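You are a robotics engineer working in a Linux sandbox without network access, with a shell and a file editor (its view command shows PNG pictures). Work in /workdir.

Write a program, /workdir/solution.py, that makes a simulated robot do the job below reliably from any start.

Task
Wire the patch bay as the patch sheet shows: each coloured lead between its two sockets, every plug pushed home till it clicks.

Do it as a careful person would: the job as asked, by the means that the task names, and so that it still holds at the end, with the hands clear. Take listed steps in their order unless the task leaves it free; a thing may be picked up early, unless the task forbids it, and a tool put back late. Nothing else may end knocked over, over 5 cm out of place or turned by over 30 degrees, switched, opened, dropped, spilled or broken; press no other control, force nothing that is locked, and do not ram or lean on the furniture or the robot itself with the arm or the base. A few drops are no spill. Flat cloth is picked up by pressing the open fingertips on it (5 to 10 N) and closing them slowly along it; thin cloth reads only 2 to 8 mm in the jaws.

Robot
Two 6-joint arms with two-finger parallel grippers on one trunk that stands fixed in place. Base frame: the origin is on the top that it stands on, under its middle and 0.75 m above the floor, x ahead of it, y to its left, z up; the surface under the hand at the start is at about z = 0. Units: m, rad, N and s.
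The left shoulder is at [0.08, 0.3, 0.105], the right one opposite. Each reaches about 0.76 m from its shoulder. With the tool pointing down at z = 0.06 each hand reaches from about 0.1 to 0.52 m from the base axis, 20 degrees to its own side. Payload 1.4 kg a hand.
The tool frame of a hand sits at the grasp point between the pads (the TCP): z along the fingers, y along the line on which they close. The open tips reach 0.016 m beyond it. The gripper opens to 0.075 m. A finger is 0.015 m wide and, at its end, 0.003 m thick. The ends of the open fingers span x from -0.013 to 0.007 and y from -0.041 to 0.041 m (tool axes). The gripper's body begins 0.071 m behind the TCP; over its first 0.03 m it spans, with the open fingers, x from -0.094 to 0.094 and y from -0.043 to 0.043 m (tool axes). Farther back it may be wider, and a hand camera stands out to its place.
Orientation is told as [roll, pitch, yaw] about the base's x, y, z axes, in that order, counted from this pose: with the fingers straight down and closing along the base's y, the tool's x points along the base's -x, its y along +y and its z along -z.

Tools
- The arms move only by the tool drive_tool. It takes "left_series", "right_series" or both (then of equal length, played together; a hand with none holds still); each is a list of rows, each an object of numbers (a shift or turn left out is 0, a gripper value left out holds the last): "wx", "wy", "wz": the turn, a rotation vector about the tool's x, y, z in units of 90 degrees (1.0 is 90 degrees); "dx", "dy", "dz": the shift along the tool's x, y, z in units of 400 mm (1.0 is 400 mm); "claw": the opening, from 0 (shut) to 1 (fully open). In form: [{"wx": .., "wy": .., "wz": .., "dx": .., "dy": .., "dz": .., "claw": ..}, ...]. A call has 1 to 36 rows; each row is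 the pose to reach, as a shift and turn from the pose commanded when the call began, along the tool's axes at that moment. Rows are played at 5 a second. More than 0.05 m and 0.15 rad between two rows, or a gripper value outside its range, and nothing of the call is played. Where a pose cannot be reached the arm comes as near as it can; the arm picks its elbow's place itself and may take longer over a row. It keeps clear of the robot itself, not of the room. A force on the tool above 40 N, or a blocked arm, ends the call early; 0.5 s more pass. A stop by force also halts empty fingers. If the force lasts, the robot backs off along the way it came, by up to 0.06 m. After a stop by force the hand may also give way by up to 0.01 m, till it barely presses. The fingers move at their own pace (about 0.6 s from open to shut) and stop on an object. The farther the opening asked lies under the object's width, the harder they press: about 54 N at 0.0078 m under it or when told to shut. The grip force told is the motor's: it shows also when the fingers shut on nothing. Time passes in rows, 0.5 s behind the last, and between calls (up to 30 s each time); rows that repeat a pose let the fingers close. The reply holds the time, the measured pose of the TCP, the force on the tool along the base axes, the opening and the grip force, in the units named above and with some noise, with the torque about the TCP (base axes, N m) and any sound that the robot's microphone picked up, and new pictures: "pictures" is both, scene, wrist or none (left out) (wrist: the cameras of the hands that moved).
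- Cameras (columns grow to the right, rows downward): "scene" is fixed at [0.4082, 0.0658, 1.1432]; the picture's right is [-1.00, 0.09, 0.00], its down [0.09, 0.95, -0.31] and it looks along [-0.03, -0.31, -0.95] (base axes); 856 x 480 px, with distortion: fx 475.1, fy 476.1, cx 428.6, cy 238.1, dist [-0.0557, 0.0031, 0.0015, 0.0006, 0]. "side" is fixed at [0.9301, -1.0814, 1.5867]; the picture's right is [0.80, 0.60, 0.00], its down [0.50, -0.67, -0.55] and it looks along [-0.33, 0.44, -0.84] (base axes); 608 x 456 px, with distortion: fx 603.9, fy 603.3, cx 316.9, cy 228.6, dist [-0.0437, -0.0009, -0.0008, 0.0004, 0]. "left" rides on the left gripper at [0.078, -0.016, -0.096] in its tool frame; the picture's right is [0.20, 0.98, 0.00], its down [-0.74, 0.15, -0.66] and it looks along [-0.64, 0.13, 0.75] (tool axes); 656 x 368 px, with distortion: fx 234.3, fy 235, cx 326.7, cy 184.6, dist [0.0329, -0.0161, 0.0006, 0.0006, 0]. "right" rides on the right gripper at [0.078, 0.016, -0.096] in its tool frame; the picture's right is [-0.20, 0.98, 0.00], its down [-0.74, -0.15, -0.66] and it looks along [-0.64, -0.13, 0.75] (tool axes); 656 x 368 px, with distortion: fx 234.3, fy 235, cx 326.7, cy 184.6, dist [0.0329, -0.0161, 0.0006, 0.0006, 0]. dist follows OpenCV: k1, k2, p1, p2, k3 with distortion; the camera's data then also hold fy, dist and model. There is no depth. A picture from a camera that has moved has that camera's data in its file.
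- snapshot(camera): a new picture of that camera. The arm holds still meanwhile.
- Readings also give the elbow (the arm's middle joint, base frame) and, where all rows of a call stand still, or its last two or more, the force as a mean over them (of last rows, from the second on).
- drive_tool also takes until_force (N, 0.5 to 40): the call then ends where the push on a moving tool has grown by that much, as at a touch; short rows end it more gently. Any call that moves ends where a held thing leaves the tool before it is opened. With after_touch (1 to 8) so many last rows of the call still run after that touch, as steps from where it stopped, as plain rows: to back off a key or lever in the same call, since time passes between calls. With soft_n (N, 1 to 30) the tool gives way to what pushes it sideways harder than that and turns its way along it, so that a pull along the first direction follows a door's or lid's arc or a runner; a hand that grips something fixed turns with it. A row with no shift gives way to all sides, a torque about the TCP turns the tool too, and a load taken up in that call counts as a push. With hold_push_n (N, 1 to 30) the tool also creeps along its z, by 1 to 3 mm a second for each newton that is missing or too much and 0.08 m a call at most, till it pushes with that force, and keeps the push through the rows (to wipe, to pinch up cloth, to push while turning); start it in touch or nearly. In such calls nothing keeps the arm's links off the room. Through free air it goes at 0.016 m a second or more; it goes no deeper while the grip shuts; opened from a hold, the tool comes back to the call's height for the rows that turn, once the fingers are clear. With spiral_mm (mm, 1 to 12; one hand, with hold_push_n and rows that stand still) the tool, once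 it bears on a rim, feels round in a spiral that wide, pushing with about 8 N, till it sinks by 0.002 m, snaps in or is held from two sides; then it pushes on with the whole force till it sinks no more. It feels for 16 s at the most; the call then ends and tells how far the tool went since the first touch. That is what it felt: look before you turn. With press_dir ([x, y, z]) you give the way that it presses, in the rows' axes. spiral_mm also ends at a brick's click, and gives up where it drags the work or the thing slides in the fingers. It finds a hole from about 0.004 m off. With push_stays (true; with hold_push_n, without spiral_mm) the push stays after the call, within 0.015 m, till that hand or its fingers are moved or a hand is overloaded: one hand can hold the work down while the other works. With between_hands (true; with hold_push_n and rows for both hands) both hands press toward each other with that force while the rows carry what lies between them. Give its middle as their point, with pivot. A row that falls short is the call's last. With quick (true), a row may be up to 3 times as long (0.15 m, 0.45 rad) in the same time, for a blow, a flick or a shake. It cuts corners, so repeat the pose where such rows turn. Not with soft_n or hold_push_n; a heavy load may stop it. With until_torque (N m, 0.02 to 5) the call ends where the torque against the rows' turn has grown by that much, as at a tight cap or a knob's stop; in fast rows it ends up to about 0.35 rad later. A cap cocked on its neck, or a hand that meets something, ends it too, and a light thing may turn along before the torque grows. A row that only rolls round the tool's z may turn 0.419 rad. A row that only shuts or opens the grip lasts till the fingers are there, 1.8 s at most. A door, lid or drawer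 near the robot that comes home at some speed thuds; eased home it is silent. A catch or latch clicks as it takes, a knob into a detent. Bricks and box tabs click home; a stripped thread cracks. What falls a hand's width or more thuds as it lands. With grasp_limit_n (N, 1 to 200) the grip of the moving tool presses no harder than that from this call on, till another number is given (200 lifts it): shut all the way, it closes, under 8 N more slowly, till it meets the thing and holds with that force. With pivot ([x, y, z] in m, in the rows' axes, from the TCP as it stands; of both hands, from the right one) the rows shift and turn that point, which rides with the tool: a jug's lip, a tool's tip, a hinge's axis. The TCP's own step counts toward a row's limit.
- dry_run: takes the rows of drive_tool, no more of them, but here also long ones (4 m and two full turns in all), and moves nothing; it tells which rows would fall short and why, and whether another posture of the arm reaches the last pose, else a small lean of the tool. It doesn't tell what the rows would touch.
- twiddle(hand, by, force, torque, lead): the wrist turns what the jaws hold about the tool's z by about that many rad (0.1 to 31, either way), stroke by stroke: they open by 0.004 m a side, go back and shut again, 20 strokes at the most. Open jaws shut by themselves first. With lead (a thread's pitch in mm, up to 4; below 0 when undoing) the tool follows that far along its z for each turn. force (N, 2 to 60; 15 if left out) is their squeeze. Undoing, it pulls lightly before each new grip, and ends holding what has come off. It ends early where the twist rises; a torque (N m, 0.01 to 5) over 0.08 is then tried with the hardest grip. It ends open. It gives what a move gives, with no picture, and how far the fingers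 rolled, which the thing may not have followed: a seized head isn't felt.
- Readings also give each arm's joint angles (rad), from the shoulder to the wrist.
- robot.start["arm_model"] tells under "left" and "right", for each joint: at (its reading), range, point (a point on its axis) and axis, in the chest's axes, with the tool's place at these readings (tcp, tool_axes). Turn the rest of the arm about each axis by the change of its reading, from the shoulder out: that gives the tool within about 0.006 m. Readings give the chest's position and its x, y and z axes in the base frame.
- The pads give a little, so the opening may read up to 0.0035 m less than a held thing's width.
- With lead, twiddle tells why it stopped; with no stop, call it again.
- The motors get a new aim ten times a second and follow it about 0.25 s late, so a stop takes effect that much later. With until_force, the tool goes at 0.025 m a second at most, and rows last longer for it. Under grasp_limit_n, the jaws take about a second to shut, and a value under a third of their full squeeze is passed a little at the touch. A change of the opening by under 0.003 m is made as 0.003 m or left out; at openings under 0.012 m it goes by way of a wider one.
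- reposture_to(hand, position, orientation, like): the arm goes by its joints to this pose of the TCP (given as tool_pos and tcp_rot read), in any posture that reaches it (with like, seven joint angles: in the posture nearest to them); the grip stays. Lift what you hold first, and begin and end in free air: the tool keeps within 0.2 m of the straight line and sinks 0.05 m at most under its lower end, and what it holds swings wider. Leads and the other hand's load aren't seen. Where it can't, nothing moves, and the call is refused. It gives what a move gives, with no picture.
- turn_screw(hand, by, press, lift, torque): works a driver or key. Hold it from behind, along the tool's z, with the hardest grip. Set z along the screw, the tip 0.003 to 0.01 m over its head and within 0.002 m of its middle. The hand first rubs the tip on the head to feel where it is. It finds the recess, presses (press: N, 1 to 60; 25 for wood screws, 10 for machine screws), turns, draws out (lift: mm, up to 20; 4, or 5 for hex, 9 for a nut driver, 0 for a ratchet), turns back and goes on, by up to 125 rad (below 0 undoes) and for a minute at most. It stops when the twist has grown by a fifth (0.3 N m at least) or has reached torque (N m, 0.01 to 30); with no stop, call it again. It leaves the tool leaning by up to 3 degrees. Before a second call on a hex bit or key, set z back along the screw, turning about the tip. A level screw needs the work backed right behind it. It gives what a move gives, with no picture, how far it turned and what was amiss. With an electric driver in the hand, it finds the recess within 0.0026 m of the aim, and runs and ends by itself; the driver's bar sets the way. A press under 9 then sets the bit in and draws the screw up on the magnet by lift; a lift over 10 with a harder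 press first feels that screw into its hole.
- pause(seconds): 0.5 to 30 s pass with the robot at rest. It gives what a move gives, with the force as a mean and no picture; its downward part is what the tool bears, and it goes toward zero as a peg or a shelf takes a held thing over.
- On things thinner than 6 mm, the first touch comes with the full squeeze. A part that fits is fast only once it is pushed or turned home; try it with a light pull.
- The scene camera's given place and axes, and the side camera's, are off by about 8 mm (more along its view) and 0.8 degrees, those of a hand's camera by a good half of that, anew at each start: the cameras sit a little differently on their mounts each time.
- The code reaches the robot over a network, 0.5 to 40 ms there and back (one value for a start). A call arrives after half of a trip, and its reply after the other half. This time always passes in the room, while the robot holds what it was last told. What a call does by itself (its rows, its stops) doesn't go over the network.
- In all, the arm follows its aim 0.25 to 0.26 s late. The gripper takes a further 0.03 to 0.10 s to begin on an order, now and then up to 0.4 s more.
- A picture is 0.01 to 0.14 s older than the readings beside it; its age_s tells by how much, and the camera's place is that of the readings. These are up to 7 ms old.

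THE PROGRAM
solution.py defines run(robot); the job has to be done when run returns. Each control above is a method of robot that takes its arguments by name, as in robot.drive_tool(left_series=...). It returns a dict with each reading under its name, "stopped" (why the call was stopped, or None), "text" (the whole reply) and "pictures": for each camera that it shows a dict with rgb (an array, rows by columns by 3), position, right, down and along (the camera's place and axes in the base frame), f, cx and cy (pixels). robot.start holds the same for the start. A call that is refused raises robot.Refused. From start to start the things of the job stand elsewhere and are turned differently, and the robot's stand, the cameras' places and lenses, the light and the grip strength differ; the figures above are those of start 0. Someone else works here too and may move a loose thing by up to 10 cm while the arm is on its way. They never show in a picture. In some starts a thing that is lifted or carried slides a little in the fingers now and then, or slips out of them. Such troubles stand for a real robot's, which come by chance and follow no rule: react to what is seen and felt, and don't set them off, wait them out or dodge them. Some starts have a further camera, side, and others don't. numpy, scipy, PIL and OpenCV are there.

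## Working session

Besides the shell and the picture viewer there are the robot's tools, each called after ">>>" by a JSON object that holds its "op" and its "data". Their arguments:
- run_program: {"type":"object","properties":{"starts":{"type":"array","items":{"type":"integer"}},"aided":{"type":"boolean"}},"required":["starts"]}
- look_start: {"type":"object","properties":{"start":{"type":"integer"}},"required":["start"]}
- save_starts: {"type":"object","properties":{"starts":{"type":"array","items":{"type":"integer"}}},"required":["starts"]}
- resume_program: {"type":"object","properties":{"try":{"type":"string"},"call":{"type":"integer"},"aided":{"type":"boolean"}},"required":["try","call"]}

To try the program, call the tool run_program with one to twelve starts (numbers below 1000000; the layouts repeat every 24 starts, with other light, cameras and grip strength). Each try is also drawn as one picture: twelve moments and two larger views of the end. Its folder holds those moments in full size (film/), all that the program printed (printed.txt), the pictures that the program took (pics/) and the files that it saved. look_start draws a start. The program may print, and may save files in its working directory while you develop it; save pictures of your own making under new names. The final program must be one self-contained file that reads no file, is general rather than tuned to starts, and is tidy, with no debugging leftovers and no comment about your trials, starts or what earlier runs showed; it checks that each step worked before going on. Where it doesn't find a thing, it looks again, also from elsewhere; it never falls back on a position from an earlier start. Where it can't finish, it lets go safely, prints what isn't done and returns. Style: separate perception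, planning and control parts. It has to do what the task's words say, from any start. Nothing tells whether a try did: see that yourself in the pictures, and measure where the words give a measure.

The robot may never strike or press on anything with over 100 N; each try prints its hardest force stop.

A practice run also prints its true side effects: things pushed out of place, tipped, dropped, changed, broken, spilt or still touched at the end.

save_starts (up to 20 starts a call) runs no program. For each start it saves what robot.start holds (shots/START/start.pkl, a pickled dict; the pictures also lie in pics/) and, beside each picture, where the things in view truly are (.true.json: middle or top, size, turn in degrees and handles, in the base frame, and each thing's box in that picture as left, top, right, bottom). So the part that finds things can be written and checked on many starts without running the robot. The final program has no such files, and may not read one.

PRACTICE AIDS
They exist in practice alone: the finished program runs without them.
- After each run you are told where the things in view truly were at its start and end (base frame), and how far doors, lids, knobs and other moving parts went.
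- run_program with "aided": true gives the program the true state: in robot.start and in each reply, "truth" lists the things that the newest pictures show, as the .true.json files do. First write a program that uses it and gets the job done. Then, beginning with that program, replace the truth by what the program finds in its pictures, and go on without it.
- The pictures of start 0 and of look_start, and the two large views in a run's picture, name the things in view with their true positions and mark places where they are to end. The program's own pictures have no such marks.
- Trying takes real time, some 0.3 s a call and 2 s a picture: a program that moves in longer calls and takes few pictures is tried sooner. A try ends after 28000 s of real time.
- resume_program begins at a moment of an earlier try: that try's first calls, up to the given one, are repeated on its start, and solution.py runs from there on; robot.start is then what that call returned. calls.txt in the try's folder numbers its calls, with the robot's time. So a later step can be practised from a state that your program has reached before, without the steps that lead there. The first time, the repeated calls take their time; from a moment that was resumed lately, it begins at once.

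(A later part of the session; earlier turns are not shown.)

```bash
cd /workdir && ls && wc -l src/*.py && cat e24.py && cat build.py && cat dev.py
```

```text
bay0.py
build.py
cal.pkl
cal1.py
cal2.py
cal3.pkl
cal3.py
cal4.py
cal5.py
cal6.py
cases.pkl
core.py
dev.py
dry2.pkl
ds.py
e1.py
e10.py
e11.py
e12.py
e13.py
e14.py
e15.py
e16.py
e16lib.py
e17.py
e18.py
e19.py
e2.py
e20.py
e21.py
e22.py
e23.py
e24.py
e25.py
e3.py
e4.py
e5.py
e6.py
e7.py
e8.py
e9.py
ev.py
geo0.py
kin0.py
lib0.py
lv.py
m1.py
m2.py
m3.py
m4.py
m5.py
m6.py
m7.py
m8.py
mont.py
out35.pkl
p40.py
p41.py
pics
pv.py
runs
sh.sh
sh2.py
shots
smoke.py
solution.py
src
src_034
src_036
src_039
src_043
start0
sub.py
t1.py
t10.py
t11.py
t12.py
t13.py
t14.py
t15.py
t16.py
t17.py
t18.py
t19.py
t2.py
t20.py
t21.py
t22.py
t23.py
t24.py
t25.py
t26.py
t27.py
t28.py
t29.py
t3.py
t30.py
t31.py
t32.py
t33.py
t34.py
t35.py
t36.py
t37.py
t38.py
t39.py
t4.py
t40.py
t41.py
t42.py
t43.py
t44.py
t45.py
t46.npy
t46.py
t47.py
t48.py
t49.py
t5.py
t50.py
t51.py
t52.py
t53.py
t6.py
t7.py
t8.py
t9.py
tl.py
tr.py
tt.sh
v
vr.py
vw.py
vz.py
zp.py
   168 src/10_geometry.py
   104 src/20_bay.py
   296 src/30_plugs.py
    35 src/32_clutter.py
    72 src/35_sheet.py
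   140 src/50_arm.py
   121 src/55_room.py
   172 src/60_table.py
   125 src/65_wiring.py
   123 src/70_hand.py
   154 src/75_scout.py
   178 src/80_picker.py
   251 src/85_fitter.py
   207 src/90_job.py
  2146 total
def main(robot):
    if robot.start['clock']>0: job,i=restore(robot);JOB[0]=job
    else:
        job=JOB[0]=Job(robot);record(robot.start);job.survey();i=0
        say('bay',mm(job.room.bay.p,1),'sheet corner',mm(job.room.stand.to_world([0,0.17,0])),job.wiring)
    adv=Job.advance;I=[i]
    def advance(job):
        job.hand.move();checkpoint(job,I[0]);I[0]+=1;step=next_step(job.wiring,job.fitter.filled,job.fitter.home,job.left_out)
        if I[0]>LAST: raise KeyboardInterrupt
        r=adv(job)
        if step: note(step[0][0]+step[1][:2],f"{job.hand.reply['clock']:.0f}")
        return r
    Job.advance=advance
    try: job.work()
    except KeyboardInterrupt: pass
    job.rest();note('left',job.unfinished())
LAST=40
import glob,sys
src=''.join(open(f).read() for f in sorted(glob.glob('/workdir/src/[0-9]*.py')))
open('/workdir/core.py','w').write(src.rstrip()+'\n')
if len(sys.argv)>1:
    open('/workdir/solution.py','w').write((src+''.join(open('/workdir/'+f).read()+'\n' for f in sys.argv[1:] if f!='final')).rstrip()+'\n')
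import ast,builtins
t=ast.parse(open('/workdir/solution.py').read());defs=set(dir(builtins))
for n in ast.walk(t):
    if isinstance(n,ast.Name) and not isinstance(n.ctx,ast.Load): defs.add(n.id)
    elif isinstance(n,(ast.FunctionDef,ast.ClassDef)): defs.add(n.name)
    elif isinstance(n,ast.arg): defs.add(n.arg)
    elif isinstance(n,ast.alias): defs.add((n.asname or n.name).split('.')[0])
    elif isinstance(n,ast.ExceptHandler) and n.name: defs.add(n.name)
print('undefined:',sorted({n.id for n in ast.walk(t) if isinstance(n,ast.Name) and n.id not in defs}))
# ---- development harness (not part of the final program)
import pickle, time, os, copy, glob, traceback, io
from collections import namedtuple
np.set_printoptions(precision=4,suppress=True,linewidth=170)
KEYS=('clock','left_','right_','chest ')
def extra(r): return ' | '.join(l for l in r['text'].split('\n') if not l.startswith(KEYS+('stops so far',)) and 'joints allow' not in l)
STACK=[];CALL=[0];TRUTH=[[]];JOB=[None];NOTES=[]
def say(*a):
    with open('trace.txt','a') as f: print(*a,file=f)
def note(*a):
    s=' '.join(str(x) for x in a);NOTES.append(s);say('##',s)
def mm(v,d=0): return '['+' '.join(f'{x*1000:.{d}f}' for x in v)+']'
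def taxis(t):
    y=np.radians(t['yaw']);k=np.radians(t['tilt'])
    return np.array([-np.sin(y)*np.sin(k),np.cos(y)*np.sin(k),-np.cos(k)])
def tplugs(col): return [Plug(t['centre'],taxis(t)) for t in TRUTH[0] if t['name']==col+' jack plug']
def ypr(R):
    a=Rotation.from_matrix(R@FINGERS_DOWN).as_euler('ZYX',degrees=True);return f'{a[0]:.0f}/{-a[1]:.0f}/{a[2]:.0f}'
def record(r,**k):
    d={a:b for a,b in r.items() if a!='pictures'};d['pictures']={n:{a:(b if a!='rgb' else cv2.imencode('.png',b)[1]) for a,b in p.items()} for n,p in r.get('pictures',{}).items()}
    d.update(k,call=CALL[0],tag='.'.join(STACK))
    with open('log.pkl','ab') as f: pickle.dump(d,f)
    if r.get('truth') and r.get('pictures'): TRUTH[0]=r['truth']
class Wrap:
    def __init__(s,robot): s.r=robot;s.start=robot.start;s.Refused=robot.Refused
    def drive_tool(s,**k):
        r=s.r.drive_tool(**k);CALL[0]+=1;return r
    def dry_run(s,**k):
        r=s.r.dry_run(**k);CALL[0]+=1;return r
    def snapshot(s,**k):
        r=s.r.snapshot(**k);CALL[0]+=1;record(r);say(CALL[0],'snapshot',k);return r
_play=Hand.play
def play(self,readings,claw,**o):
    ok=_play(self,readings,claw,**o);r=self.reply;a=self.arm
    record(r,side=self.side,command=(self.command.p,self.command.R),cal=(a.offsets,a.mount,a.shift),filled=dict(JOB[0].fitter.filled) if hasattr(JOB[0],'fitter') else {})
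    P=self.pose;x=extra(r)
    say(f"{CALL[0]} {'.'.join(STACK[-2:])} t={r['clock']:.0f} p={mm(P.to_world(PAD))} {ypr(P.R)} e={mm(self.reading.p-self.command.p)} w={self.width*1000:.1f} {x[:220]}")
    if r['stopped'] or 'short by' in x or r.get('heard') not in (None,'','snap'): note(CALL[0],'.'.join(STACK[-1:]),re.sub(r'right hand out of reach.*?can: |stops so far[^|]*\| |\(right hand\)| \(1 is at the shoulder\)','',x)[:70])
    return ok
Hand.play=play
def short(x):
    if isinstance(x,Plug): return f'P({mm(x.middle,1)} {x.axis.round(2)} {x.score:.2f})'.replace('  ',' ')
    if isinstance(x,Clutter): return ''
    if isinstance(x,Grasp): return f'G({mm(x.spot)} {x.place} {x.aside} {x.heading:.0f}/{x.tilt:.0f})'
    if isinstance(x,(tuple,list)): return '('+', '.join(short(y) for y in x)+')'
    if isinstance(x,float): return f'{x:.4f}'
    if isinstance(x,Pose): return f'{mm(x.p,1)}'
    if isinstance(x,View): return 'view'
    return str(x)[:60]
def traced(cls,name):
    f=getattr(cls,name)
    def g(*a,**k):
        STACK.append(name)
        try:
            r=f(*a,**k)
            if r is not None or name in('pinch','take_upright','find_standing'): say('   <',name,short(r))
            return r
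        finally: STACK.pop()
    setattr(cls,name,g)
for cls in (Scout,Picker,Fitter,Job):
    for name,f in list(vars(cls).items()):
        if callable(f) and not name.startswith('_') and name not in ('look','upright','check_held','in_jaws','settle','empty','behind','close_look','heading_at','scene','spot_lead','look_for_plugs','advance','work','unfinished','find_free'): traced(cls,name)
_g=TablePlanner.grasp
def _grasp(*a,**k):
    r=_g(*a,**k);say('    grasp',short(r));return r
TablePlanner.grasp=_grasp
def versus(p,col):
    T=tplugs(col)
    if not T: return ''
    t=min(T,key=lambda t:norm(t.middle-p.middle));d=max((t.axis,t.axis*[-1,-1,1]),key=lambda d:d@p.axis)
    return f'err {mm(p.middle-t.middle,1)} tip {mm(p.tip-t.middle-TIP*d,1)} {np.degrees(np.arccos(min(1,d@p.axis))):.0f}deg'
def truths(col): return ' T:'+' '.join(f'{mm(t.middle)}/{t.lean:.0f}' for t in tplugs(col)) if tplugs(col) else ''
def spy(name):
    f=globals()[name]
    def g(v,col,*a,**k):
        r=f(v,col,*a,**k);P=r if isinstance(r,list) else [r]
        if name=='held_plug':
            w=r.moved(v[-1].tool);say(f'     held th={upright_tilt(r):.0f} {mm(r.middle,1)} {r.score:.2f} tip {mm(w.tip,1)} lean {w.lean:.1f}',versus(w,col),'n',len(getattr(v[-1],'sockets',[])),'fix',mm(v[-1].tool.p-v[-1].reckoned.p,1),truths(col))
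        else: say('    ',name,col,*[f'{mm(p.middle)}/{p.lean:.0f} {p.score:.2f} {versus(p,col)};' for p in P[:2]],truths(col))
        return r
    globals()[name]=g
_hs=hanging_side
def hanging_side(v,col,held):
    r=_hs(v,col,held);T=sorted(tplugs(col),key=lambda t:t.middle[2]);say('     hanging',r,truths(col),mm(v.tool.to_own(T[0].middle)) if T else '');return r
for n in ('held_plug','lying_plugs','standing_plugs','seated_plug'): spy(n)
def _get(s): return {k:v for k,v in vars(s).items() if k not in('logs','grey','open','channels')}
def _set(s,d):
    vars(s).update(d);s.open=np.ones(s.rgb.shape[:2],np.float32);s.logs=np.log(s.rgb.astype(np.float32)+6);s.grey=np.log(s.rgb.mean(axis=2,dtype=np.float32)+12);s.channels={}
View.__getstate__=_get;View.__setstate__=_set
class Pk(pickle.Pickler):
    def persistent_id(s,o):
        if isinstance(o,Wrap): return 'robot'
        if isinstance(o,dict) and 'pictures' in o: return 'reply'
        if isinstance(o,type) and o.__module__==Job.__module__: return 'c'+o.__name__
def checkpoint(job,i):
    r=job.hand.reply;b=io.BytesIO();Pk(b).dump((job,i));open(f'ck_{CALL[0]:04d}_{r["clock"]:.1f}_{r["right_tool_pos"][0]:.4f}_{r["right_tool_pos"][1]:.4f}.pkl','wb').write(b.getvalue());say('CHECKPOINT',i,'call',CALL[0])
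def restore(robot,pattern='*/ck_*'):
    r=robot.start;F=glob.glob(f'/workdir/runs/{pattern}.pkl')
    def d(f):
        c,x,y=map(float,os.path.basename(f)[:-4].split('_')[2:]);return abs(c-r['clock'])/100+abs(x-r['right_tool_pos'][0])+abs(y-r['right_tool_pos'][1])
    f=min(F,key=d);print('resume',f[14:],round(d(f),4));CALL[0]=int(os.path.basename(f).split('_')[1])
    class U(pickle.Unpickler):
        def persistent_load(s,k): return robot if k=='robot' else r if k=='reply' else globals()[k[1:]]
    job,i=U(open(f,'rb')).load();job.room.arm=job.hand.arm
    return job,i
import builtins;_print=builtins.print
def print(*a,**k):
    if not k and str(a[0]).startswith('Setback'): note(CALL[0],*a)
    else: _print(*a,**k)
def run(robot):
    robot=Wrap(robot);t=time.process_time()
    try: main(robot)
    except Trouble as e: note('TROUBLE',CALL[0],e)
    except Exception: note(re.sub(r'\s*[~^]{3,}','',traceback.format_exc())[-400:])
    print(' ; '.join(NOTES)[-900:]);print('cpu',round(time.process_time()-t))
WATCH=[False];EVERY=[]
def watch(job,y=-0.11):
    if WATCH[0]: return
    h=Hand(job.robot,'left');r=job.robot.dry_run if 0 else None
    h.reply=job.hand.reply;h.command=h.reading
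    h.move(Pose([0.45,0.2,0.22],attitude(-50,35)),Pose([0.47,y,0.15],attitude(-85,50)),claw=0);WATCH[0]=True
_play2=Hand.play
def play2(self,readings,claw,**o):
    if not(WATCH[0] and self.side=='right'): return _play2(self,readings,claw,**o)
    n=4 if STACK and STACK[-1] in EVERY else 99;ok=True
    while readings and ok:
        part,readings=readings[:n],readings[n:]
        ok=_play2(self,part,claw,**(dict(o,pictures='none') if readings else o))
        if STACK[-1:] not in (['align'],['bear_down'],['push_in']): self.robot.snapshot(camera='left')
    return ok
Hand.play=play2
```

```bash
cd /workdir && cat src/90_job.py src/85_fitter.py
```

```text
# =============================================================================
# The job
# =============================================================================

class Job:
    """Surveys the scene, plans the wiring and carries it out step by step."""

    MOST_SETBACKS = 5

    def __init__(self, robot):
        self.robot = robot
        self.hand = Hand(robot, "right")
        self.scout = Scout(robot, self.hand)
        self.setbacks, self.left_out = Counter(), set()

    def survey(self):
        hand, scout = self.hand, self.scout
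        idle = Hand(self.robot, "left")
        idle.move(Pose(idle.pose.p + [-0.05, 0.11, 0.09], attitude(0, 10)))
        hand.move(Pose([max(hand.pose.p[0], 0.31), hand.pose.p[1], 0.14], attitude(0, 5)))
        bay = scout.calibrate(scout.find_bay())
        stand, self.wiring = scout.read_sheet(bay)
        self.room = Room(bay, stand, hand.arm)
        self.picker = Picker(hand, self.room, scout)
        self.fitter = Fitter(hand, self.room)

    def advance(self):
        """Try the next step. Tells whether there is any use in going on."""
        step = next_step(self.wiring, self.fitter.filled, self.fitter.home, self.left_out)
        if step is None:
            return False
        verb, colour, sockets = step
        try:
            getattr(self, verb)(colour, *sockets)
        except (Trouble, self.robot.Refused) as trouble:
            print(f"Setback: {trouble}")
            self.let_go()
            self.setbacks[colour] += 1
            if self.setbacks[colour] >= self.MOST_SETBACKS:
                self.left_out.add(colour)
                return colour not in self.fitter.filled.values()
        return True

    def let_go(self):
        """Open the fingers and rise."""
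        self.let_go_at = self.hand.pose.to_world(PAD)
        self.hand.move(claw=WIDE, rest=1, grasp_limit_n=200)
        if self.room.gaps(self.let_go_at) < 0.06 and BAY_HEIGHT < self.let_go_at[2]:
            self.fitter.back_off()
            self.fitter.leave()
        else:
            self.picker.let_go()

    def heading_at(self, place, swing=0.0):
        taken = [number for number in self.fitter.filled if norm((self.room.holes[number] - place)[:2]) > 0.01]
        return best_heading(self.room, place, taken, swing)

    def come_behind(self, place):
        heading = self.heading_at(place)
        above = place * [1, 1, 0] - 0.036 * ahead(heading) + 0.22 * UP
        travel(self.hand, self.room, stance_near(self.room, PAD, above, heading, 40.0), claw=WIDE)
        return heading

    def bring(self, colour, near, far):
        """Take a lead from the table and set both its plugs into sockets."""
        held, side = self.picker.take(colour)
        anchor, beside = (near, near + ROW + 1)[::side]
        held, anchored = self.set_in(colour, held, side, anchor, 21 + 4 * self.setbacks[colour])
        if not anchored:
            self.picker.lay_down(colour, held, side)
            raise Trouble(f"the {colour} lead would not stand on the bay")
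        self.finish(colour, held, far if side == 1 and upright_tilt(held) < 56 else beside)

    def set_in(self, colour, held, side, anchor, most_lean):
        """Seat the held plug with its partner standing by, and take that. After a failure the lead hangs again.

        Gives the plug that is then in the jaws, and whether it worked.
        """
        hand, fitter, hole = self.hand, self.fitter, self.room.holes[anchor]
        swing = 0.0
        for tries in (3, 2):
            heading = self.heading_at(hole, swing)
            held, free = fitter.land(colour, held, anchor, heading, side, tries)
            stands = free and free.lean < most_lean and norm((free.at(GRIP_PLACE) - hole)[:2]) > 0.03
            if free:
                skew, side_now = ahead_of(free, hole, heading)
                swing = side_now * np.clip(skew - 15, 0, 35)
            if plug := stands and facing_heading(self.room, free, hole, heading) is not None and fitter.seat(colour, held, anchor, heading):
                if (free := fitter.step_back(colour, free, hole)) and (taken := self.take_free(colour, free, anchor, heading)):
                    return taken, True
                held = self.unplug(colour, anchor, plug, heading)
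            hand.move(*hoisting(hand, self.room, held), step=0.035, calm=True)
            if free and not stands:
                break
        return held, False

    def retrieve(self, colour, anchor):
        """Seat the free plug of a lead that has one end in a socket. Failing that, take the lead out and lay it down."""
        holes, fitter = self.room.holes, self.fitter
        spot = holes[anchor] + STANDING_APART * unit((self.let_go_at - holes[anchor]) * [1, 1, 0])
        heading = self.come_behind(spot)
        if held := self.take_free(colour, Plug.through(spot, TIP, -UP), anchor, heading):
            goals = [number for number in fitter.empty() if number // ROW != anchor // ROW]
            return self.finish(colour, held, min(goals, key=lambda number: norm(holes[number] - self.hand.pose.to_world(held.tip))))
        fitter.leave()
        held = self.unplug(colour, anchor, loose_in(holes[anchor]), self.come_behind(holes[anchor]))
        self.picker.lay_down(colour, held, self.picker.hoist(colour, held) or 1)

    def shift(self, colour, start, goal):
        """Move a plug from one socket to another in its row."""
        hole = self.room.holes[start]
        held = self.unplug(colour, start, loose_in(hole), self.come_behind(hole))
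        self.finish(colour, held, goal, way_round(self.room, start, goal, self.fitter.filled))

    def press(self, colour, number):
        """Push home a plug that sits in its socket."""
        fitter, hole = self.fitter, self.room.holes[number]
        pressed = fitter.press(colour, number, loose_in(hole), self.come_behind(hole))
        fitter.leave()
        if not pressed:
            raise Trouble(f"one of the {colour} plugs would not go home")

    def take_free(self, colour, plug, anchor, heading):
        """Take and lift the plug that stands on the bay beside its seated partner. Gives it in the tool's frame, or None."""
        fitter, hole = self.fitter, self.room.holes[anchor]
        heading = facing_heading(self.room, plug, hole, heading) or heading
        for again, claw in enumerate((0.54, 0.78)):
            held = fitter.take_upright(plug, heading, lambda view: fitter.find_free(view, colour, plug.tip, hole), claw, again)
            if held is not None:
                fitter.draw_out(colour, held)
                return held
        return None

    def unplug(self, colour, number, plug, heading):
        """Take a plug out of its socket. Gives it in the tool's frame."""
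        fitter, hole = self.fitter, self.room.holes[number]
        for again in range(2):
            held = fitter.take_upright(plug, heading, lambda view: seated_plug([view], colour, hole), WIDE, again)
            if held is not None:
                fitter.draw_out(colour, held)
                del fitter.filled[number]
                fitter.home.discard(number)
                return held
        raise Trouble(f"the {colour} plug could not be taken out of its socket")

    def finish(self, colour, held, number, way=()):
        """Carry the held plug along the way to a socket, and press it home if it is to stay there."""
        fitter, way = self.fitter, [*way, self.room.holes[number] + 0.015 * UP]
        heading = self.heading_at(way[-1])
        self.hand.move(*(fitter.upright(held, place, self.heading_at(place)) for place in way), step=0.015, angle_step=0.1)
        plug = fitter.seat(colour, held, number, heading)
        if plug is None:
            raise Trouble(f"the {colour} plug would not go into its socket")
        fitter.withdraw(number)
        if due_for_pressing(self.wiring, fitter.filled, number):
            fitter.press(colour, number, plug, heading)
        fitter.leave()

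    def inspect(self):
        """Look over the bay from the robot's side, and note which plugs are plainly home and which are plainly not."""
        hand, fitter, views = self.hand, self.fitter, []
        for pose in lookouts(self.room):
            travel(hand, self.room, pose, claw=1)
            views.append(fitter.look(rest=0))
        for number, colour in fitter.filled.items():
            plug = max((seated_plug([view], colour, self.room.holes[number]) for view in views), key=lambda plug: plug.score)
            proud = plug.at(SHAFT)[2] - BAY_HEIGHT
            if plug.score > 0.8 and proud < 0.004:
                fitter.home.add(number)
            elif plug.score < 0.55 or plug.score > 0.8 and proud > 0.008:
                fitter.home.discard(number)

    def unfinished(self):
        """The colours whose plugs aren't both home in their sockets."""
        fitter = self.fitter
        return [colour for colour, sockets in self.wiring.items()
                if not all(fitter.filled.get(number) == colour and number in fitter.home for number in sockets)]

    def work(self):
        """Wire the bay and look it over; go on once more where that shows something left to do."""
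        for _ in range(2):
            while self.advance():
                pass
            self.inspect()
            if not self.unfinished():
                break

    def rest(self):
        """Take the hand well away from the bay and the sheet."""
        travel(self.hand, self.room, Pose(self.room.bay.p * [1, 1, 0] + [0.06, 0.27, 0.22], attitude(0, 10)), claw=1)


def run(robot):
    job = Job(robot)
    try:
        job.survey()
    except (Trouble, robot.Refused) as trouble:
        print(f"Not done: nothing is wired, because {trouble}.")
        return
    try:
        job.work()
    except (Trouble, robot.Refused) as trouble:
        print(f"Stopped: {trouble}.")
        job.let_go()
    job.rest()
    left = job.unfinished()
    print(f"Not done: the leads that aren't home are {', '.join(left)}." if left else "Done: every plug is home in its socket.")
# =============================================================================
# Control: plugs and sockets
# =============================================================================

# Where a lead's free plug is from the held one: hanging (ahead, left), and standing upright (left).
HANGING_APART, STANDING_APART = np.array([0.004, 0.043]), 0.057
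PRESS_TILT = 15.0


class Fitter:
    """Sets held plugs into sockets, takes upright ones, and presses them home."""

    # Where to aim next after a miss: (ahead, left) of the hole as it is seen.
    PROBING = np.array([(0, 0), (2, 0), (-2, 0), (0, 1.8), (0, -1.8), (4, 0), (-4, 0), (2.5, 2.5), (-2.5, -2.5)]) / 1000

    def __init__(self, hand, room):
        self.hand, self.room = hand, room
        self.filled = {}
        self.home = set()
        self.view = None

    def look(self, *goals, **options):
        """A picture whose pose is corrected by the empty sockets in it."""
        view = self.hand.look(*goals, **options)
        view.sockets, _ = fix_view(view, self.room.bay, self.empty())
        self.view = view
        return view

    def empty(self):
        return [number for number in range(len(SOCKETS)) if number not in self.filled]

    def check_held(self, colour):
        if not holds_barrel(self.hand):
            raise Trouble(f"the {colour} plug slipped from the fingers")

    def upright(self, held, place, heading):
        return tool_at(held.tip, place, heading, upright_tilt(held))

    def land(self, colour, held, number, heading, side, tries):
        """Lower the lead till its free plug rests on the bay to that side, and the held one is just over the socket.

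        Where the free plug leans or is too near, it is set down anew. Gives the held plug as it sits now, and the free plug or None.
        """
        hand, bay, hole = self.hand, self.room.bay, self.room.holes[number]
        axes = ahead(heading + np.array([0, 90 * side]))
        spot = hole + STANDING_APART * axes[1]
        aim, hanging = spot, held.tip + HANGING_APART @ axes @ attitude(heading, upright_tilt(held))
        way = [carry_pose(self.room, hanging, spot * [1, 1, 0] + height * UP, heading, upright_tilt(held))
               for height in (CARRY_HEIGHT, 0.24, 0.16)]
        hand.move(way.pop(0), step=0.03, calm=True)
        for attempt in range(tries):
            self.check_held(colour)
            hand.move(*way, self.upright(held, aim - HANGING_APART @ axes + 0.035 * UP, heading), step=0.02, angle_step=0.08, calm=True)
            view = self.look(self.upright(held, hole + 0.02 * UP, heading), self.upright(held, hole + 0.012 * UP, heading), step=0.012)
            self.check_held(colour)
            held, free = held_plug([view], colour, held, 0.004), self.find_standing(view, colour, spot, 0.035, hole)
            lack = 0.045 - norm((free.at(GRIP_PLACE) - hole)[:2]) if free else 0.025
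            if attempt == tries - 1 or free and free.lean < 14 + 4 * attempt and lack < 0.008 + 0.003 * attempt:
                return held, free
            shift = max(lack, 0) * (axes[1] - 0.3 * axes[0])
            if free:
                shift += 0.7 * (free.at(BOOT_END) - free.tip) * [1, 1, 0]
                tip = bay.to_own(free.tip + shift)[:2]
                shift -= bay.R @ np.append(tip - np.clip(tip, 0.014 - BAY_HALF, BAY_HALF - 0.014), 0)
            aim, way = aim + shift, []
            hand.move(self.upright(held, aim - HANGING_APART @ axes + 0.125 * UP, heading), step=0.02, calm=True)

    def find_standing(self, view, colour, spot, reach, shun):
        """The plug that rests on the bay or in a socket round the spot, other than that over shun."""
        plugs = []
        for reach, most_lean, enough in ((reach, 27, 1.0), (0.06, 65, 0.8)):
            plugs += [plug for plug in standing_plugs(view, colour, spot, reach, self.room.holes[self.empty()], most_lean)
                      if norm((plug.middle - shun)[:2]) > 0.018]
            if plugs and distinct(plugs)[0].score > enough:
                return distinct(plugs)[0]
        return None

    def find_free(self, view, colour, near, hole):
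        """The plug that stands near a point, beside its partner in the hole, if it is upright enough to be taken."""
        plug = self.find_standing(view, colour, near, 0.02, hole)
        return plug if plug and plug.lean < 36 and plug.score > 0.88 else None

    def step_back(self, colour, free, hole):
        """Back off from the plug just seated in the hole. Gives its partner as it stands now, or None if that has fallen."""
        views = self.view, self.look(self.behind(self.hand.aim, 0.028), step=0.02)
        return self.find_free(views[1], colour, free.tip, hole) or self.find_free(views[0], colour, free.tip, hole)

    def seat(self, colour, held, number, heading):
        """Set the held plug into the socket, as far as its first catch, and let go. Gives it as it sits, or None."""
        hand, hole = self.hand, self.room.holes[number]
        for ahead_by, left_by in self.PROBING:
            target = hole + ahead_by * ahead(heading) + left_by * ahead(heading + 90)
            held, height = self.align(colour, held, target, heading)
            if hand.snagged or abs(height) > 0.014:
                break
            top = hand.aim
            depth = self.push_in(held, height, heading)
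            self.check_held(colour)
            if depth > 0.006:
                self.filled[number] = colour
                hand.move(hand.pose, step=0.02)
                return seated_plug([self.look(claw=NARROW)], colour, hole)
            hand.move(top.shifted(0.005 * UP), step=0.01)
        return None

    def push_in(self, held, height, heading):
        """Lower the held plug with a growing push, rocking it where it binds. Gives how deep it went."""
        hand = self.hand
        top, start, sunk = hand.aim, hand.pose.to_world(held.tip)[2], 0.003
        mouth = held.at(TIP - 0.005)
        for force, rocks in ((1.5, 0), (2.0, 0), (4.0, 0), (6.0, 0), (6.0, 4), (7.0, 7)):
            goal = top.shifted(-(sunk + 0.005) * UP)
            leans = np.radians(rocks) * np.array([[1, 0], [-1, 0], [0, 0.5], [0, -0.5], [0, 0]] if rocks else [[0, 0]])
            goals = [Pose.placing(mouth, goal.to_world(mouth), turn(lean @ [ahead(heading + 90), ahead(heading)]) @ goal.R) for lean in leans]
            hand.move(*(hand.arm.braced(goal, held.tip, -force * UP) for goal in goals), step=0.007, angle_step=0.05, rest=1)
            sunk = start - hand.pose.to_world(held.tip)[2]
            depth = sunk - height - 0.0005 * force
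            if depth > 0.0155 or force > 1.5 and depth < 0.003:
                break
        return depth

    def align(self, colour, held, target, heading):
        """Bring the held plug's tip just over the target. Gives the plug, and how high its tip is."""
        hand, views = self.hand, []
        goal = self.upright(held, target + 0.008 * UP, heading)
        for attempt in range(7):
            views.append(self.look(goal, step=0.008))
            self.check_held(colour)
            held = held_plug(views[-3:], colour, held, 0.003 if attempt else 0.004)
            plug = held.moved(views[-1].tool)
            error = target + 0.004 * UP - plug.tip
            aligned = norm(error[:2]) < 0.0008 + 0.0002 * attempt and abs(error[2]) < 0.005 and plug.lean < 2.5 + attempt
            if aligned or hand.snagged:
                break
            righting = np.cross(plug.axis, -UP) * (plug.lean > 1.5)
            goal = Pose.placing(held.tip, hand.aim.to_world(held.tip) + error, turn(righting) @ hand.aim.R)
        return held, plug.tip[2] - target[2]

    def take_upright(self, plug, heading, find, claw, again):
        """Take a plug that stands about as given; find(view) tells how it does. Gives it in the tool's frame, or None.

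        When it is tried again, the camera looks from higher up and the fingers go in farther.
        """
        hand = self.hand
        for _ in range(3):
            way = square_way(hand.aim, self.behind(grasp_pose(plug, heading), 0.032 + 0.01 * again, 15 * again), heading)
            view = self.look(*way[1:], step=0.02, claw=claw)
            if hand.snagged:
                hand.move(*way[-2::-1], step=0.02)
                return None
            before, plug = plug, find(view)
            if plug is None:
                return None
            if norm(plug.at(-0.017) - before.at(-0.017)) < 0.012:
                break
        goal = grasp_pose(plug, heading).shifted(hand.pose.p - view.tool.p + 0.004 * again * ahead(heading))
        hand.move(goal, step=0.012, rest=1)
        if not hand.snagged:
            if norm(goal.p - hand.pose.p) > 0.004:
                hand.move(hand.aim.shifted(goal.p - hand.pose.p), step=0.01, rest=1)
            guess = plug.moved(hand.pose.shifted(view.tool.p - view.reckoned.p).inverse())
            hand.move(claw=0, rest=2)
            if holds_barrel(hand):
                return Plug(guess.middle * [1, 0, 1], guess.axis * [1, 0, 1])
            hand.move(claw=claw, rest=1)
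        hand.move(way[-1], step=0.02)
        return None

    def behind(self, pose, distance, nod=0):
        """The pose drawn back and a little up, with the camera raised by nod degrees, or more where it is too near the robot."""
        heading, _ = stance_of(pose)
        place = pose.to_world(PAD) - distance * ahead(heading) + 0.008 * UP
        poses = Pose.placing(PAD, place, turn(np.radians(np.arange(nod, 45, 3))[:, None] * ahead(heading + 90)) @ pose.R)
        gaps = np.minimum(self.room.clearance(poses), 0.004)
        return poses[int(gaps.argmax())]

    def back_off(self):
        self.hand.move(self.behind(self.hand.aim, 0.028), step=0.02)

    def withdraw(self, number):
        """Get clear of the plug in a socket, and rise behind it.

        The front corner of a finger may have passed through a loop of cable, so it is first lowered and drawn back.
        """
        hand = self.hand
        heading, tilt = stance_of(hand.aim)
        stations = ((np.interp(tilt, [15, 50], [-0.03, 0.004]), 0.178, min(tilt, 26)), (0.03, 0.178, 26), (0.03, 0.27, 33))
        hand.move(*(stance_near(self.room, CORNER, self.room.holes[number] * [1, 1, 0] - back * ahead(heading) + height * UP, heading, slant)
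                    for back, height, slant in stations), step=0.025)

    def draw_out(self, colour, held):
        """Lift the held plug till its tip is clear of the bay's top."""
        hand, start = self.hand, self.hand.pose
        goal = start.shifted((BAY_HEIGHT + 0.014 - start.to_world(held.tip)[2]) * UP)
        for force in (0.0, 6.0, 12.0):
            hand.move(hand.arm.braced(goal, held.tip, force * UP), step=0.012)
            self.check_held(colour)
            if hand.pose.to_world(held.tip)[2] > BAY_HEIGHT + 0.003:
                return
        raise Trouble(f"the {colour} plug would not come out")

    def press(self, colour, number, plug, heading):
        """Push the plug in a socket home, coming from above and going back there. Tells whether it clicked."""
        hand, hole = self.hand, self.room.holes[number]
        hand.move(tool_at(FINGERTIP, hole * [1, 1, 0] + 0.14 * UP, heading, PRESS_TILT), step=0.025, claw=AJAR)
        for _ in range(2):
            if number not in self.home and self.take_boot(colour, hole, plug, heading):
                self.bear_down(number)
        self.withdraw(number)
        return number in self.home

    def bear_down(self, number):
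        """Push on the shoulder of the plug whose boot is in the fingers, harder and harder till it clicks."""
        hand = self.hand
        top, hand.heard = hand.pose, ""
        for force in (6, 14, 19, 24):
            sunk = top.p[2] - hand.pose.p[2]
            hand.move(hand.arm.braced(top.shifted(-(sunk + 0.004) * UP), FINGERTIP, -force * UP), step=0.012, rest=1)
            if "snap" in hand.heard:
                self.home.add(number)
                break
        hand.move(hand.pose, step=0.02)
        hand.move(claw=NARROW, rest=1, grasp_limit_n=200)

    def take_boot(self, colour, hole, plug, heading):
        """Close the fingertips lightly on the boot of a plug in a socket, and stand it straight."""
        hand = self.hand
        view = self.look(tool_at(FINGERTIP, plug.at(BOOT), heading, PRESS_TILT), step=0.015, claw=NARROW)
        for _ in range(3):
            seen = seated_plug([view], colour, hole)
            plug = seen if seen.score > 0.6 else plug
            for _ in range(2):
                error = plug.at(BOOT) - view.tool.to_world(FINGERTIP)
                if norm(error) > 0.0016 and norm(hand.aim.p - hand.pose.p) < 0.018:
                    view = self.look(hand.aim.shifted(error))
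            hand.move(claw=0, rest=2, grasp_limit_n=6)
            if 0.0055 < hand.width < 0.0108:
                if plug.lean > 2.5:
                    hand.move(hand.aim.shifted((hole - plug.at(BOOT)) * [1, 1, 0]), rest=1)
                return True
            plug = Plug(plug.middle + (0.005 if hand.width > 0.008 else -0.005) * UP, plug.axis)
            view = self.look(claw=NARROW, grasp_limit_n=200)
        return False

    def leave(self):
        """Rise till the fingertips are above the loops."""
        heading, _ = stance_of(self.hand.aim)
        place = self.hand.aim.to_world(PAD) * [1, 1, 0] - 0.01 * ahead(heading) + 0.23 * UP
        self.hand.move(stance_near(self.room, PAD, place, heading, 30.0), step=0.03)
```

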